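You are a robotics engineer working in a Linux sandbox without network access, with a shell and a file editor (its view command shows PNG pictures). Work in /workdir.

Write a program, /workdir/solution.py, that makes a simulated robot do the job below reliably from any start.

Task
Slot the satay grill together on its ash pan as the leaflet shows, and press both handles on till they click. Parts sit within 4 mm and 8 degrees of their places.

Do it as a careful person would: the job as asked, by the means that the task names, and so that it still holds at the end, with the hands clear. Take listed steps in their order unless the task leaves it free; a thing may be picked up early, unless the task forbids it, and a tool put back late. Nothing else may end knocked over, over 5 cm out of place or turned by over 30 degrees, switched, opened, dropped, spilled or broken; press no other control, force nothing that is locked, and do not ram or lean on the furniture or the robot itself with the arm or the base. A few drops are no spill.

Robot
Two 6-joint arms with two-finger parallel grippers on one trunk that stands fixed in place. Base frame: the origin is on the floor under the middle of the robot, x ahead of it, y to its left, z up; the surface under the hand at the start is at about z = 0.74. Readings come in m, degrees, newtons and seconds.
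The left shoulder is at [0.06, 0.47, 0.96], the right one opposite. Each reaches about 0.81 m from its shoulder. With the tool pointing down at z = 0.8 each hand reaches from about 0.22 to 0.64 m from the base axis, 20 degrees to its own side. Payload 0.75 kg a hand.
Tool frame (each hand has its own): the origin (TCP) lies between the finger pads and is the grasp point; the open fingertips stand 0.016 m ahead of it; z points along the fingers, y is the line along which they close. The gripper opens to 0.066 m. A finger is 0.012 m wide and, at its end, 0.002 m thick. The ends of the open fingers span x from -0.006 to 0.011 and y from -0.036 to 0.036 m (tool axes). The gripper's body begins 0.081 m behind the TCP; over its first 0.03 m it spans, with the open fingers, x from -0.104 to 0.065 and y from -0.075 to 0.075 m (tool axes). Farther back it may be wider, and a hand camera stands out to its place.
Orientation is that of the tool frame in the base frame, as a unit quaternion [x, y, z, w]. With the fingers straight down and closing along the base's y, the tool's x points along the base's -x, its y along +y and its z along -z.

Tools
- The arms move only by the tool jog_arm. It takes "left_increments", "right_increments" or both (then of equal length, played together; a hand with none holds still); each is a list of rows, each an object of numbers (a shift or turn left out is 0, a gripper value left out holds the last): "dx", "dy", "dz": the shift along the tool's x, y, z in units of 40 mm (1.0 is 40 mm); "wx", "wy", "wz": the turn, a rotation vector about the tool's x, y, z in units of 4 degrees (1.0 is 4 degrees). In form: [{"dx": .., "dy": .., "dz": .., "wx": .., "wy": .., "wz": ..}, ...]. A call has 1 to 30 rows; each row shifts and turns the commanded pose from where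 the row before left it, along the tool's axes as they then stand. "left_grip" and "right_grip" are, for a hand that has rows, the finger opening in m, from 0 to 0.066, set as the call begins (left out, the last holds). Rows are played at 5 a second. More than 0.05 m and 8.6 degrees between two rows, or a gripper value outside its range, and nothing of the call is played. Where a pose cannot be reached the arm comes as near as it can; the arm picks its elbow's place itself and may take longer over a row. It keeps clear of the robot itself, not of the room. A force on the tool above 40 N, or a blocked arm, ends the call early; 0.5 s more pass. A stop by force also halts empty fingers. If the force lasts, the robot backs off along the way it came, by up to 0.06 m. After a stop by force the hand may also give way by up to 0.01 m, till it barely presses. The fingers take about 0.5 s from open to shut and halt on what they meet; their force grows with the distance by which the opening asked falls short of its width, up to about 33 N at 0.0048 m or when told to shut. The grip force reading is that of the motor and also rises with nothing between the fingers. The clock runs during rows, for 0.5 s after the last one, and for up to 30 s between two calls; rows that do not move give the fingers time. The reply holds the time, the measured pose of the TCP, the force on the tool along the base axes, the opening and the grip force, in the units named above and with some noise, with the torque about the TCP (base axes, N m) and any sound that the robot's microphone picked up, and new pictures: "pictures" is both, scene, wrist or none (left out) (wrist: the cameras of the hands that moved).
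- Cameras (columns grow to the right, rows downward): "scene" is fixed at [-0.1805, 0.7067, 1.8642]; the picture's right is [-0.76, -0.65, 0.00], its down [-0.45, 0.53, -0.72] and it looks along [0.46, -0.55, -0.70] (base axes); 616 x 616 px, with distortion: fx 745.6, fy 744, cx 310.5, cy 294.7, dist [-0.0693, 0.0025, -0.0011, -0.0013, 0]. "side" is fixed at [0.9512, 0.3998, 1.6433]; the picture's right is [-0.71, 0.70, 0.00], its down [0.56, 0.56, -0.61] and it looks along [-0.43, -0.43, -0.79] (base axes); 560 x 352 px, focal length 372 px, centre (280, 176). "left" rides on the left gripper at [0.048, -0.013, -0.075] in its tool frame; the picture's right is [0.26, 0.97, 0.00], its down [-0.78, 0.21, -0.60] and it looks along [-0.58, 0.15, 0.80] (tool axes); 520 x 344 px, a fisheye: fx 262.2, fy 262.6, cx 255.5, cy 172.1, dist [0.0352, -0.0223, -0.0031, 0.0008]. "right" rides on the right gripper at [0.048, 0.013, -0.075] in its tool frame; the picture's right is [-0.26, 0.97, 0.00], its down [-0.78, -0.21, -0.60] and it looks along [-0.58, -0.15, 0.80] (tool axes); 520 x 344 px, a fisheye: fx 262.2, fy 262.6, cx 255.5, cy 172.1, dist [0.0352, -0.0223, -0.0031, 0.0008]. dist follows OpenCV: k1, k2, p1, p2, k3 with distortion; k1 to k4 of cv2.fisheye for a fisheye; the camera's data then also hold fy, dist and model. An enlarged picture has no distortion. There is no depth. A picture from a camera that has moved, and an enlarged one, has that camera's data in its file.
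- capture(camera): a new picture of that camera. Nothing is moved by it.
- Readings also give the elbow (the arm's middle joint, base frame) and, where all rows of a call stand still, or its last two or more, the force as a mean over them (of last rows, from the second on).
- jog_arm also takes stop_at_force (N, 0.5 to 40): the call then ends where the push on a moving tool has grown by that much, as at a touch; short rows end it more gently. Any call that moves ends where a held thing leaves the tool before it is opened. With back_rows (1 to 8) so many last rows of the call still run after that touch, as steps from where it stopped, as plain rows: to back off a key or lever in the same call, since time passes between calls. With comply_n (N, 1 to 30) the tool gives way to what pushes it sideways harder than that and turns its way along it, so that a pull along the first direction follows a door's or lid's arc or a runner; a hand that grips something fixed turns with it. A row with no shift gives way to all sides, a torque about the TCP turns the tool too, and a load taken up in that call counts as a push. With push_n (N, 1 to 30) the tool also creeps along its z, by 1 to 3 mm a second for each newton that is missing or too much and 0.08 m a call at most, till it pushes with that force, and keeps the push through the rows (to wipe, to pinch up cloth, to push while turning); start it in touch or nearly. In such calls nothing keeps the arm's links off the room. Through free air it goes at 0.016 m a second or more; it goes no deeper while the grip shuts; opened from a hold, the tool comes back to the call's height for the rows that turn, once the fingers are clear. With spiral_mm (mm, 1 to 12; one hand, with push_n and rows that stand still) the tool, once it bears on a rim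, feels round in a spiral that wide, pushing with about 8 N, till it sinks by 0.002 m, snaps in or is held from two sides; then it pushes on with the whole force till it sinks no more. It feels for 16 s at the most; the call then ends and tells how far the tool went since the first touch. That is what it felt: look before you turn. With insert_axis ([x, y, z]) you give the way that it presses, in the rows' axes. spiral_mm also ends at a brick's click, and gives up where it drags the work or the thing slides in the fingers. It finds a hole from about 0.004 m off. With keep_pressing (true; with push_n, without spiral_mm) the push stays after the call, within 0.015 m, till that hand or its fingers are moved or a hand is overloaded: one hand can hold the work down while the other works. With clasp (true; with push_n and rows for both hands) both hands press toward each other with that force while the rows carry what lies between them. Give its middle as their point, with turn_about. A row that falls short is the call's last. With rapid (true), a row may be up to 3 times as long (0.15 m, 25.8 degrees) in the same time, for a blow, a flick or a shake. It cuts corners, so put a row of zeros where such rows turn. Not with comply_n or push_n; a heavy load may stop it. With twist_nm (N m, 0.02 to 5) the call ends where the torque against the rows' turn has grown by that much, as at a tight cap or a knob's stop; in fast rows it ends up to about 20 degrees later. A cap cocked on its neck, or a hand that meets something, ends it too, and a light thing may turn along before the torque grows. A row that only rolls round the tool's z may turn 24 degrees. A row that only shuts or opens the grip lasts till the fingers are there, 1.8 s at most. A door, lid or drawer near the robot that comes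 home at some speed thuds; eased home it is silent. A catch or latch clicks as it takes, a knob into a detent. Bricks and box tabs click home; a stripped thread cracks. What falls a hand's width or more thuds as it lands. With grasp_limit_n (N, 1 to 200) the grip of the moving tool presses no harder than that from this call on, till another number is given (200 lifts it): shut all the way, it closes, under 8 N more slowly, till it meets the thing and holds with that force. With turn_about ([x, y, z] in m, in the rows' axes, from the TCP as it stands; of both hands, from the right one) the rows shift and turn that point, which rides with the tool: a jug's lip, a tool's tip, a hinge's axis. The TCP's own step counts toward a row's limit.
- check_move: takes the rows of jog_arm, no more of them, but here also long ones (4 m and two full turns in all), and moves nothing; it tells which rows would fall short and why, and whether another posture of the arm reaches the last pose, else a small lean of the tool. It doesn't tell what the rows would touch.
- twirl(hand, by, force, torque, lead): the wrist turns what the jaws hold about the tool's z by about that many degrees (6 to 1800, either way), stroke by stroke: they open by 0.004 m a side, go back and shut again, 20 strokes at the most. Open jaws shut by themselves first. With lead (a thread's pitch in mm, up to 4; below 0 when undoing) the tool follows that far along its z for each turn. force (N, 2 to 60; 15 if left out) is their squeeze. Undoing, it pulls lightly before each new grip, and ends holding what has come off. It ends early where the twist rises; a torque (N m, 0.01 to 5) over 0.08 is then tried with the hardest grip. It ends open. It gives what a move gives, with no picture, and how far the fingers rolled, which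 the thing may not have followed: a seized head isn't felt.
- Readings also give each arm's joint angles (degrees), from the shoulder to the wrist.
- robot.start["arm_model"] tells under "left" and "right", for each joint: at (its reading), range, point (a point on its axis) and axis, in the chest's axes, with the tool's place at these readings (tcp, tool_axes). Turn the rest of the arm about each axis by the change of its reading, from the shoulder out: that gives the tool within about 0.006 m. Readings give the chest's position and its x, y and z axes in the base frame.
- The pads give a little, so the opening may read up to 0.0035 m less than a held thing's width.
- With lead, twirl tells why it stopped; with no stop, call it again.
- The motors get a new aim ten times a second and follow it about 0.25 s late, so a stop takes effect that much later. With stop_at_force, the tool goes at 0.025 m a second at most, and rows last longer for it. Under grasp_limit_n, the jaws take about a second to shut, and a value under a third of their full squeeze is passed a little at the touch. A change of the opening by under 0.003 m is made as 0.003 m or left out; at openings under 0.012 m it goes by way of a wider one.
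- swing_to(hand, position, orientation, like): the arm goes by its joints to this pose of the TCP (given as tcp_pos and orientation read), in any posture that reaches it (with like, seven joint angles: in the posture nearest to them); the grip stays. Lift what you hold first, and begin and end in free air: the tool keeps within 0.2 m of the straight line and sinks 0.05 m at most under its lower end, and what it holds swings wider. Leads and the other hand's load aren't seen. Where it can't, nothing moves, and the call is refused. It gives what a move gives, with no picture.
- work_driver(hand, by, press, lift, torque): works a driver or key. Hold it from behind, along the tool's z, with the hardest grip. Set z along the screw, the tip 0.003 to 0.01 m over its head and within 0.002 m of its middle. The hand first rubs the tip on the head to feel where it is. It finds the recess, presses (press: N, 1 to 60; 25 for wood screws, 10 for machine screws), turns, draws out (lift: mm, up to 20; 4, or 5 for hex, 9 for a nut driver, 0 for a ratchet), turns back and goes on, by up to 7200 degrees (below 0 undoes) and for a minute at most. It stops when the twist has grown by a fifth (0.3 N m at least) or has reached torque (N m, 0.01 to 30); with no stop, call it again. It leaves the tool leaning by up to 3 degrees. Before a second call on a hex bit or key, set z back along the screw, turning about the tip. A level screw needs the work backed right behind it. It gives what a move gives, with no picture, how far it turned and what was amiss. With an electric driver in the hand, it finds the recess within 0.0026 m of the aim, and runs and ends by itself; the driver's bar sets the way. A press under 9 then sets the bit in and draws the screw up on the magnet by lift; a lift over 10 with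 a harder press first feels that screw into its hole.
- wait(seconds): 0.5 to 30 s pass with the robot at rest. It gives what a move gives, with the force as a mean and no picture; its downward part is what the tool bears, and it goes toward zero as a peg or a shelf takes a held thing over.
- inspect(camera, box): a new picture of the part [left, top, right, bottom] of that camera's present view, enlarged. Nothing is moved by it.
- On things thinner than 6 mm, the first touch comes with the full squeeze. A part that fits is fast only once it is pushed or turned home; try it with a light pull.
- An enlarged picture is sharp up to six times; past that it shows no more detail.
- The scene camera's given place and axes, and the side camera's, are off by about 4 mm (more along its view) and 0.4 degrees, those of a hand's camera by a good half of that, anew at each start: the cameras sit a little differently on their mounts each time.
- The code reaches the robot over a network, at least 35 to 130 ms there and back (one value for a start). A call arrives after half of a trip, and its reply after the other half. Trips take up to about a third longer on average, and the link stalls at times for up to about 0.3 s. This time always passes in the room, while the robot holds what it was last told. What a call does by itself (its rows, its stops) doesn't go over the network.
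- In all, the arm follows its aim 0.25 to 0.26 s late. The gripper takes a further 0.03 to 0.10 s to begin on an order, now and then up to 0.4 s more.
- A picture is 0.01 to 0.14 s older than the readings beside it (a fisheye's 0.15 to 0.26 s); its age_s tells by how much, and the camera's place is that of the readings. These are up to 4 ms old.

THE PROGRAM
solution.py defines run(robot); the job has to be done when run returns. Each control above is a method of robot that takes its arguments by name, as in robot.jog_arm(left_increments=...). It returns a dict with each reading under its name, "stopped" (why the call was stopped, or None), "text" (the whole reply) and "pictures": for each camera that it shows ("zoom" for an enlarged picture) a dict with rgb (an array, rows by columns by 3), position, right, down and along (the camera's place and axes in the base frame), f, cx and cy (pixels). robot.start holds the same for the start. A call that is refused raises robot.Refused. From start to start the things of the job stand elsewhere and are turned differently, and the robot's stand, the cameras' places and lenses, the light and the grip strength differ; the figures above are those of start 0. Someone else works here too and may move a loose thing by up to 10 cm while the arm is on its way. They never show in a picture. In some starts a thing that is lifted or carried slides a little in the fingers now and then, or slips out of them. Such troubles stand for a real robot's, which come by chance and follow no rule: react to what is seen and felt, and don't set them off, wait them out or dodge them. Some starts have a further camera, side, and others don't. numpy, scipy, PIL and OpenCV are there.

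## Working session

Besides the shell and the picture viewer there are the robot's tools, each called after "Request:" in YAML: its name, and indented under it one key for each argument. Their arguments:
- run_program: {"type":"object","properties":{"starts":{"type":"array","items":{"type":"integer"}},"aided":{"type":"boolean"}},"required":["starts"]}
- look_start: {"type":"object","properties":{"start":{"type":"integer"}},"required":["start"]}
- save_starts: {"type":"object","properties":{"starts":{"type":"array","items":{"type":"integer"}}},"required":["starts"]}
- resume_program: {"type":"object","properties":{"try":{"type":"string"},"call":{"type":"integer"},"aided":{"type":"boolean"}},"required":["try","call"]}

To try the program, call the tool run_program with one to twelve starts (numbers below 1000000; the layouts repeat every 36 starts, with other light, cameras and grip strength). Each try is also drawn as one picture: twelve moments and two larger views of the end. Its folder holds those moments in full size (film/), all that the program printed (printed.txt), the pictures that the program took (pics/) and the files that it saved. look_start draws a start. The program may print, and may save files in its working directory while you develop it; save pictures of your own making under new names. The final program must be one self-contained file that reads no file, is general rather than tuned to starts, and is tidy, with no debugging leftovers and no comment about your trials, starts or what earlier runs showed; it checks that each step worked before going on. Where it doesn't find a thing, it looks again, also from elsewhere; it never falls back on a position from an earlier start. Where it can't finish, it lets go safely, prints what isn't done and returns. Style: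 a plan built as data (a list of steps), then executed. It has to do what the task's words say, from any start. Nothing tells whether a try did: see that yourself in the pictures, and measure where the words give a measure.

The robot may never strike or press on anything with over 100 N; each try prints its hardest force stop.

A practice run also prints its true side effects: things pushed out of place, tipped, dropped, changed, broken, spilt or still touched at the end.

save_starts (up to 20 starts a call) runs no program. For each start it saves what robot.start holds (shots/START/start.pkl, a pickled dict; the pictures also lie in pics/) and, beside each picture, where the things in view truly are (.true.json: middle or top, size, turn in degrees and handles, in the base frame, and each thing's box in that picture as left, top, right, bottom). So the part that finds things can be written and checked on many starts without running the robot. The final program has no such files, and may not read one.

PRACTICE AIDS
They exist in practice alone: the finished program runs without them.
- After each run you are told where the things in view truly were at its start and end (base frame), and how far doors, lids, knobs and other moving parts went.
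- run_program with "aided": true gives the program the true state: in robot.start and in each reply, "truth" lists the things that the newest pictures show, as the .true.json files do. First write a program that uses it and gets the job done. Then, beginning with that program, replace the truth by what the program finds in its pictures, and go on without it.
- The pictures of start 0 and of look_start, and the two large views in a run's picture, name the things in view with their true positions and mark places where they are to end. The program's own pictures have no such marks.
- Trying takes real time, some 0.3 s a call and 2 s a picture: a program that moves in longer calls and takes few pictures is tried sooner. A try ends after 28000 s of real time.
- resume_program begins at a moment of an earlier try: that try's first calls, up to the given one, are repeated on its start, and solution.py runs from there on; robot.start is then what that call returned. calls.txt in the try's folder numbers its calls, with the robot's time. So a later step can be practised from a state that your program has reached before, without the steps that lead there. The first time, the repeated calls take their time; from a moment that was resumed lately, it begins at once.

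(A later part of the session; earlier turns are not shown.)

```bash
cd /workdir && cat src/50_cell.py
```

```text
# --------------------------------------------------------------------- the work place

def tool_pose(place, heading=0, lean=0, spin=0):
    """The tool pointing down, leant forward towards a heading, and spun about its own axis."""
    return pose(place, turn(Z, heading) @ turn(Y, 180 - lean) @ turn(Z, spin))


# Hand poses for the calibration: along the board, height, heading, lean, spin and opening.
SURVEY = [(0.25, 0.22, 0, 0, 0, 0.066), (0.22, 0.20, 45, 5, 45, 0.04), (0.14, 0.20, 85, 30, 100, 0.02),
          (0.05, 0.20, 50, 40, 150, 0.066), (0.08, 0.19, 0, 30, 70, 0.03), (0.06, 0.19, 30, 10, -10, 0.066)]
# Poses of a hand's camera that show the origin a little above the picture's middle, clear of the fingers.
VIEWPOINTS = np.array([tool_pose((0, 0, 0), heading, lean, spin) @ pose(-distance * Z) @ turned(X, -10)
                       for heading in range(0, 360, 20) for lean in (10, 28, 45, 62)
                       for spin in range(0, 360, 45) for distance in (0.21, 0.28, 0.36)])
FIXED_DOUBT, HAND_DOUBT = spread(0.7, 0.01), spread(1.5, 0.3)


class Cell:
    """The robot, the things in front of it, and the means to look at them and to move among them."""

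    def __init__(self, robot):
        self.robot = robot
        self.arms = [Arm(robot, name) for name in HANDS]
        self.cameras = {name: Frame(camera_pose(picture), doubt=spread(5, 0.4))
                        for name, picture in robot.start["pictures"].items() if name not in HANDS}
        self.fixed_cameras = list(self.cameras)
        self.cameras.update({arm.name: arm.camera for arm in self.arms})
        self.lenses = {name: View(robot.start["pictures"][name], frame) for name, frame in self.cameras.items()}
        self.board = Frame(pose((0.5, 0, BOARD_TOP)), shape=BOARD, kind="kitting board")
        self.pan = Frame(pose((*np.multiply(NEST, MM), 0)), self.board, PAN)
        self.table = Frame(pose(), self.board, TABLE, traced=False)
        self.furniture = [self.table, Frame(pose(), shape=PLATFORM, traced=False)]
        self.furniture += [Frame(pose(), self.table, shape, traced=False) for shape in (WALL, KEEP_OUT)]
        self.leaflet = Frame(pose((0.19, 0, TABLE.high[2])), self.table, LEAFLET, traced=False)
        self.parts = [Frame(pose((x * MM, y * MM, 0), turn(Z, yaw)), self.board, SHAPES[kind], kind=kind)
                      for kind, x, y, yaw in RACKS]

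    def other(self, arm):
        return self.arms[1 - self.arms.index(arm)]

    def things(self):
        return [self.board, self.pan, self.leaflet] + self.furniture + self.parts

    def limbs(self):
        return [body for arm in self.arms for body in arm.gripper + arm.links]

    def bodies(self):
        return self.things() + self.limbs()

    # Pictures.

    def picture(self, camera):
        return View(self.robot.capture(camera=camera)["pictures"][camera], self.cameras[camera])

    def close_up(self, camera, centre, radius):
        """An enlarged picture of the ball around centre, cut from inside the camera's view."""
        lens = self.lenses[camera]
        half = lens.focal[0] * np.arctan(radius / np.linalg.norm(centre - lens.frame.pose[:3, 3]))
        half = np.clip(half, lens.size[0] / 12, lens.size[1] * (0.42 if lens.fisheye else 0.49))
        room = lens.size / 2 * (np.array([0.75, 0.9]) if lens.fisheye else 1) - half
        middle = np.clip(lens.project(centre), lens.size / 2 - room, lens.size / 2 + room)
        box = np.r_[middle - half, middle + half].astype(int).tolist()
        return View(self.robot.inspect(camera=camera, box=box)["pictures"]["zoom"], lens.frame)

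    def look(self, arms, centre, radius):
        """Pictures of the ball around centre from these hands and from the fixed cameras."""
        for arm in arms:
            if not arm.still:
                arm.rest()
        views = [self.picture(arm.name) if np.linalg.norm(arm.camera.pose[:3, 3] - centre) < 1.6 * radius or arm.held
                 else self.close_up(arm.name, centre, radius) for arm in arms]
        fixed = [self.close_up(name, centre, radius).frozen([], FIXED_DOUBT) for name in self.fixed_cameras]
        self.check_board(fixed)
        return views + fixed

    def check_board(self, views):
        """Follow the board if the fixed cameras show that it has been pushed."""
        before, scores = self.board.local, []
        for millimetres, degrees in ((0.7, 0.05), (8, 1)):
            self.board.local, self.board.doubt = before, level_doubt(before, millimetres, degrees, 0.01, 0.01)
            scores.append(fit(views, self.bodies(), [self.board], [self.board, self.pan]))
        self.board.local = before
        if scores[1] > 1.4 * scores[0] + 10:
            self.follow_board([before])

    def board_views(self, camera):
        return [self.close_up(camera, apply(self.board.pose, (0, y, 0.02)), 0.2) for y in (-0.28, 0, 0.28)]

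    def follow_board(self, guesses):
        """Measure by the fixed cameras where the board has slid to, starting from each of these poses."""
        views = [view.frozen([], FIXED_DOUBT) for name in self.fixed_cameras for view in self.board_views(name)]
        found = []
        for T in guesses:
            self.board.local, self.board.doubt = T, level_doubt(T, 6, 0.8, 0.01, 0.01)
            found.append((fit(views, self.bodies(), [self.board], [self.board, self.pan], guesses=60), self.board.local))
        self.board.local = best(found)
        log('BOARD AT', mmdeg(untwist(inverse(self.table.pose) @ self.board.pose)), [round(f[0]) for f in found])

    def measure(self, views, arms, doubts):
        """Fit these hands, and the things whose doubts are given, to fresh views."""
        lenses = [view.frame for view in views if view.frame.parent is None]
        doubts = {**doubts, **{arm.hand: arm.doubt() for arm in arms}, **{frame: FIXED_DOUBT for frame in lenses}}
        for frame, doubt in doubts.items():
            frame.doubt = doubt
        for arm in arms:
            arm.hand.local = arm.modelled(arm.joints, arm.errors)
        fit(views, self.bodies(), list(doubts), guesses=24, rounds=4)
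        for arm, view in zip(arms, views):
            if arm.trim is None and view.match > 0.6 and view.seen > 40:
                arm.calibrate()
            arm.believe_sighting()

    # Calibration.

    def find_board(self):
        """Find the board in the fixed cameras, then set those cameras right by it."""
        views, found = [self.picture(name) for name in self.fixed_cameras], []
        for x, y, yaw in itertools.product(np.arange(0.40, 0.65, 0.04), np.arange(-0.18, 0.16, 0.04), (0,)):
            self.board.local, self.board.doubt = pose((x, y, BOARD_TOP), turn(Z, yaw)), spread((15, 15, 1), (0.2, 0.2, 2))
            found.append((fit(views[:1], self.bodies(), [self.board], guesses=4), self.board.local))
        T = best(found)
        self.board.local = pose((*T[:2, 3], BOARD_TOP), turn(Z, np.arctan2(T[1, 0], T[0, 0]) / DEG))
        for name, view in zip(self.fixed_cameras, views):
            view.frame.doubt = spread(10, 0.6)
            fit([view], self.bodies(), [view.frame], self.things(), guesses=30)
        if views[0].match < 0.4:
            raise Trouble("the kitting board is not in sight")
        for name, view in zip(self.fixed_cameras, views):
            closer = self.board_views(name)
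            view.frame.doubt = spread(4, 0.2)
            fit(closer, self.bodies(), [view.frame], self.things())
            log('fixed camera', name, [(round(v.seen), round(v.match, 2)) for v in [view] + closer])
        self.table.attach(None)
        self.find_leaflet(views)

    def find_leaflet(self, views):
        """Find where the leaflet stands behind the board, so as to keep clear of it."""
        others, found = [body for body in self.bodies() if body is not self.leaflet], []
        for x, y in itertools.product((0.2, 0.25), np.arange(-0.16, 0.17, 0.04)):
            trial = Frame(pose((x, y, TABLE.high[2])), self.table, LEAFLET, spread((20, 20, 2), (0.2, 0.5, 6)))
            found.append((fit(views, others + [trial], [trial]), trial.local))
        self.leaflet.local = best(found)
        log('leaflet', mmdeg(untwist(self.leaflet.local)))

    def calibrate(self, arm):
        """Learn the camera's seat from the fingers, and the arm's errors from views of the board."""
        shots = []
        for y, height, heading, lean, spin, opening in SURVEY:
            place = apply(self.board.pose, (-0.08, arm.side * y, height))
            tries = (tool_pose(place + share * (arm.shoulder - place) * (1, 1, 0), -arm.side * heading, lean, -arm.side * spin)
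                     for share in np.arange(0, 0.5, 0.02))
            self.travel(arm, arm.joints_for(next(T for T in tries if arm.stretch(T) < 0.57)), grip=opening)
            shots.append((arm.joints, arm.opening, self.picture(arm.name)))
        arm.seat_camera(shots)

        def sight(shot):
            arm.joints, opening, view = shot
            arm.posture(arm.joints, opening)
            arm.hand.doubt = arm.doubt() + spread(1.5, 0.3)
            return fit([view], self.bodies(), [arm.hand], self.things(), guesses=60, rounds=5)

        for shot in sorted(shots, key=sight, reverse=True):
            sight(shot)
            log('  sight', round(shot[2].seen), round(shot[2].match, 2), mmdeg(untwist(inverse(arm.modelled(arm.joints, arm.errors)) @ arm.hand.local)))
            if shot[2].match > 0.55:
                arm.calibrate()
        arm.read(arm.reply)
        log('errors', arm.errors[:6], mmdeg(arm.errors[6:12]), mmdeg(arm.errors[12:]))
        if len(arm.sightings) < 3:
            raise Trouble(f"the {arm.name} hand's camera does not make out the board")

    # Moving among the things.

    def room(self, arm, q, opening=None, ignore=(), enough=0.03):
        """The clearance that the arm and its load would have at these joint angles."""
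        other = self.other(arm)
        movers = arm.gripper + arm.links + ([arm.held] if arm.held else [])
        arm.posture(q, arm.opening if opening is None else opening)
        least = clearance([b for b in movers if b not in ignore],
                          [b for b in self.things() + other.gripper + other.links if b not in movers and b not in ignore], enough)
        arm.posture(arm.joints, arm.opening)
        return least

    def route(self, arm, goal):
        """Rows of joint angles that lead to the goal clear of everything, or None."""
        ends = [(arm.chain(q)[-1], self.room(arm, q)) for q in (arm.joints, goal)]
        if ends[1][1] < 0:
            return None

        def clear(q, margin):
            T = arm.chain(q)[-1]
            needed = min([margin] + [room - MM + 0.1 * max(gap(T, end)[0] - 0.03, 0) for end, room in ends])
            return self.room(arm, q, enough=margin + MM) >= needed

        @functools.cache
        def leg(a, b, margin):
            a, b = np.array(a), np.array(b)
            marks = [arm.chain(a + (b - a) * share)[-1] for share in np.linspace(0, 1, 7)]
            rows = 6 * max(max(np.divide(gap(A, B), (0.042, 7.5))) for A, B in zip(marks, marks[1:]))
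            path = list(arm.tacked(a, [a + (b - a) * share for share in eased(rows)])) if rows > 1e-6 else []
            return path if all(clear(q, margin) and clear((q + last) / 2, margin) for q, last in zip(path, [a] + path)) else None

        def lifts(q):
            """Joint angles with a bent elbow that raise the hand more and more, by the shoulder or straight up."""
            swung = [arm.bent(q) + np.array([0, -1, 0, 0, 0.3, 0]) * angle for angle in (7, 15, 28)]
            risen = [arm.bent(arm.solve(shifted(arm.chain(q)[-1], height * Z))) for height in (0.05, 0.11, 0.18)]
            return [tuple(arm.bent(q))] + [tuple(np.clip(r, *JOINT_RANGE.T)) for pair in zip(swung, risen) for r in pair]

        outs, ins = lifts(arm.joints), lifts(goal)
        pairs = sorted(itertools.product(range(len(outs)), repeat=2), key=sum)
        detours = [[]] if gap(ends[0][0], ends[1][0])[0] < 0.06 and abs(goal[0] - arm.joints[0]) < 4 else []
        detours += [[outs[i], *via, ins[j]] for via in ([], [(*RESTING[:5], goal[5])]) for i, j in pairs]
        for margin, detour in itertools.product((0.025, 0.012), detours):
            stations = [tuple(arm.joints), *detour, tuple(goal)]
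            legs = [(a, b, margin) for a, b in zip(stations, stations[1:])]
            if all(leg(*part) is not None for part in legs[-1:] + legs):
                return [q for part in legs for q in leg(*part)] or [goal]
        return None

    def make_way(self, arm):
        """Bring an arm to rest if it has a free way there. Tells whether it has moved."""
        path = np.abs(arm.joints - RESTING)[:3].max() > 5 and self.route(arm, np.r_[RESTING[:5], arm.joints[5]])
        if path:
            arm.trim = None
            arm.follow(path)
        return bool(path)

    def travel(self, arm, goal, **options):
        """Go to joint angles through free air; the arms make way for each other if they have to."""
        path = self.route(arm, goal)
        for mover in (self.other(arm), arm, self.other(arm)):
            if path is None and self.make_way(mover):
                path = self.route(arm, goal)
        if path is None:
            raise Trouble(f"the {arm.name} arm finds no free way")
        arm.trim = None
        if arm.follow(path, **options):
            raise Trouble(f"the {arm.name} arm is held up")
        log('travel', arm.name, len(path), 'err', arm.joints - goal)

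    def withdraw(self):
        """Bring the empty hands out of the way."""
        for arm in self.arms:
            if not arm.held and np.abs(arm.joints - RESTING)[:5].max() > 5:
                self.travel(arm, np.r_[RESTING[:5], arm.joints[5]])

    def glide(self, arm, goal, pace, within, tries, free=True):
        """Move straight, at about pace metres a row, till the tool is within so much of its goal."""
        for _ in range(tries):
            arm.follow(arm.line(goal, pace), free)
            distance, angle = gap(arm.hand.pose, goal)
            log('glide', arm.name, 'miss %.2f mm %.2f deg' % (distance / MM, angle))
            if distance < within and angle < 600 * within:
                break

    def aim_camera(self, arm, points, dislike, postures=()):
        """Bring an arm's camera to where it sees these points, from a direction that is little disliked.

        The arm keeps clear of the given postures of the other one. Tells whether it found such a place.
        """
        other, centre = self.other(arm), (points.min(0) + points.max(0)) / 2
        eyes = np.concatenate([pose(centre) @ VIEWPOINTS, [arm.camera.pose]])
        tools, offsets = eyes @ inverse(arm.camera.local), eyes[:, :3, 3] - centre
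        joints = arm.joints_for(tools)
        costs = (arm.strain(tools) + 8 * np.linalg.norm(offsets, axis=1) + dislike(unit(offsets))
                 + np.sqrt(np.abs(joints - arm.joints).max(1) / 150))
        found = []
        for k in np.argsort(costs)[:300]:
            if len(found) > 30 or found and costs[k] > min(found)[0] + 0.2:
                break
            rooms = []
            for q in [*postures, other.joints]:
                other.posture(q, other.opening)
                rooms.append(self.room(arm, joints[k], WIDE_OPEN) if min(rooms, default=1) >= 0.03 else 0)
            if min(rooms) >= 0.03:
                arm.posture(joints[k], WIDE_OPEN)
                found.append((costs[k] + 6 * (1 - visible(self.lenses[arm.name], self.bodies(), points).mean()), k))
                arm.posture(arm.joints, arm.opening)
        choice = next((k for _, k in sorted(found)[:4] if not other.held or self.route(arm, joints[k])), None)
        log('aim', arm.name, min(found, default=None), len(found), offsets[choice] if choice is not None else None)
        if choice is not None and (choice < len(VIEWPOINTS) or arm.opening < WIDE_OPEN - 4 * MM):
            self.travel(arm, joints[choice])
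            if arm.opening < WIDE_OPEN - 4 * MM:
                arm.rest(2, grip=WIDE_OPEN)
        return choice is not None
```

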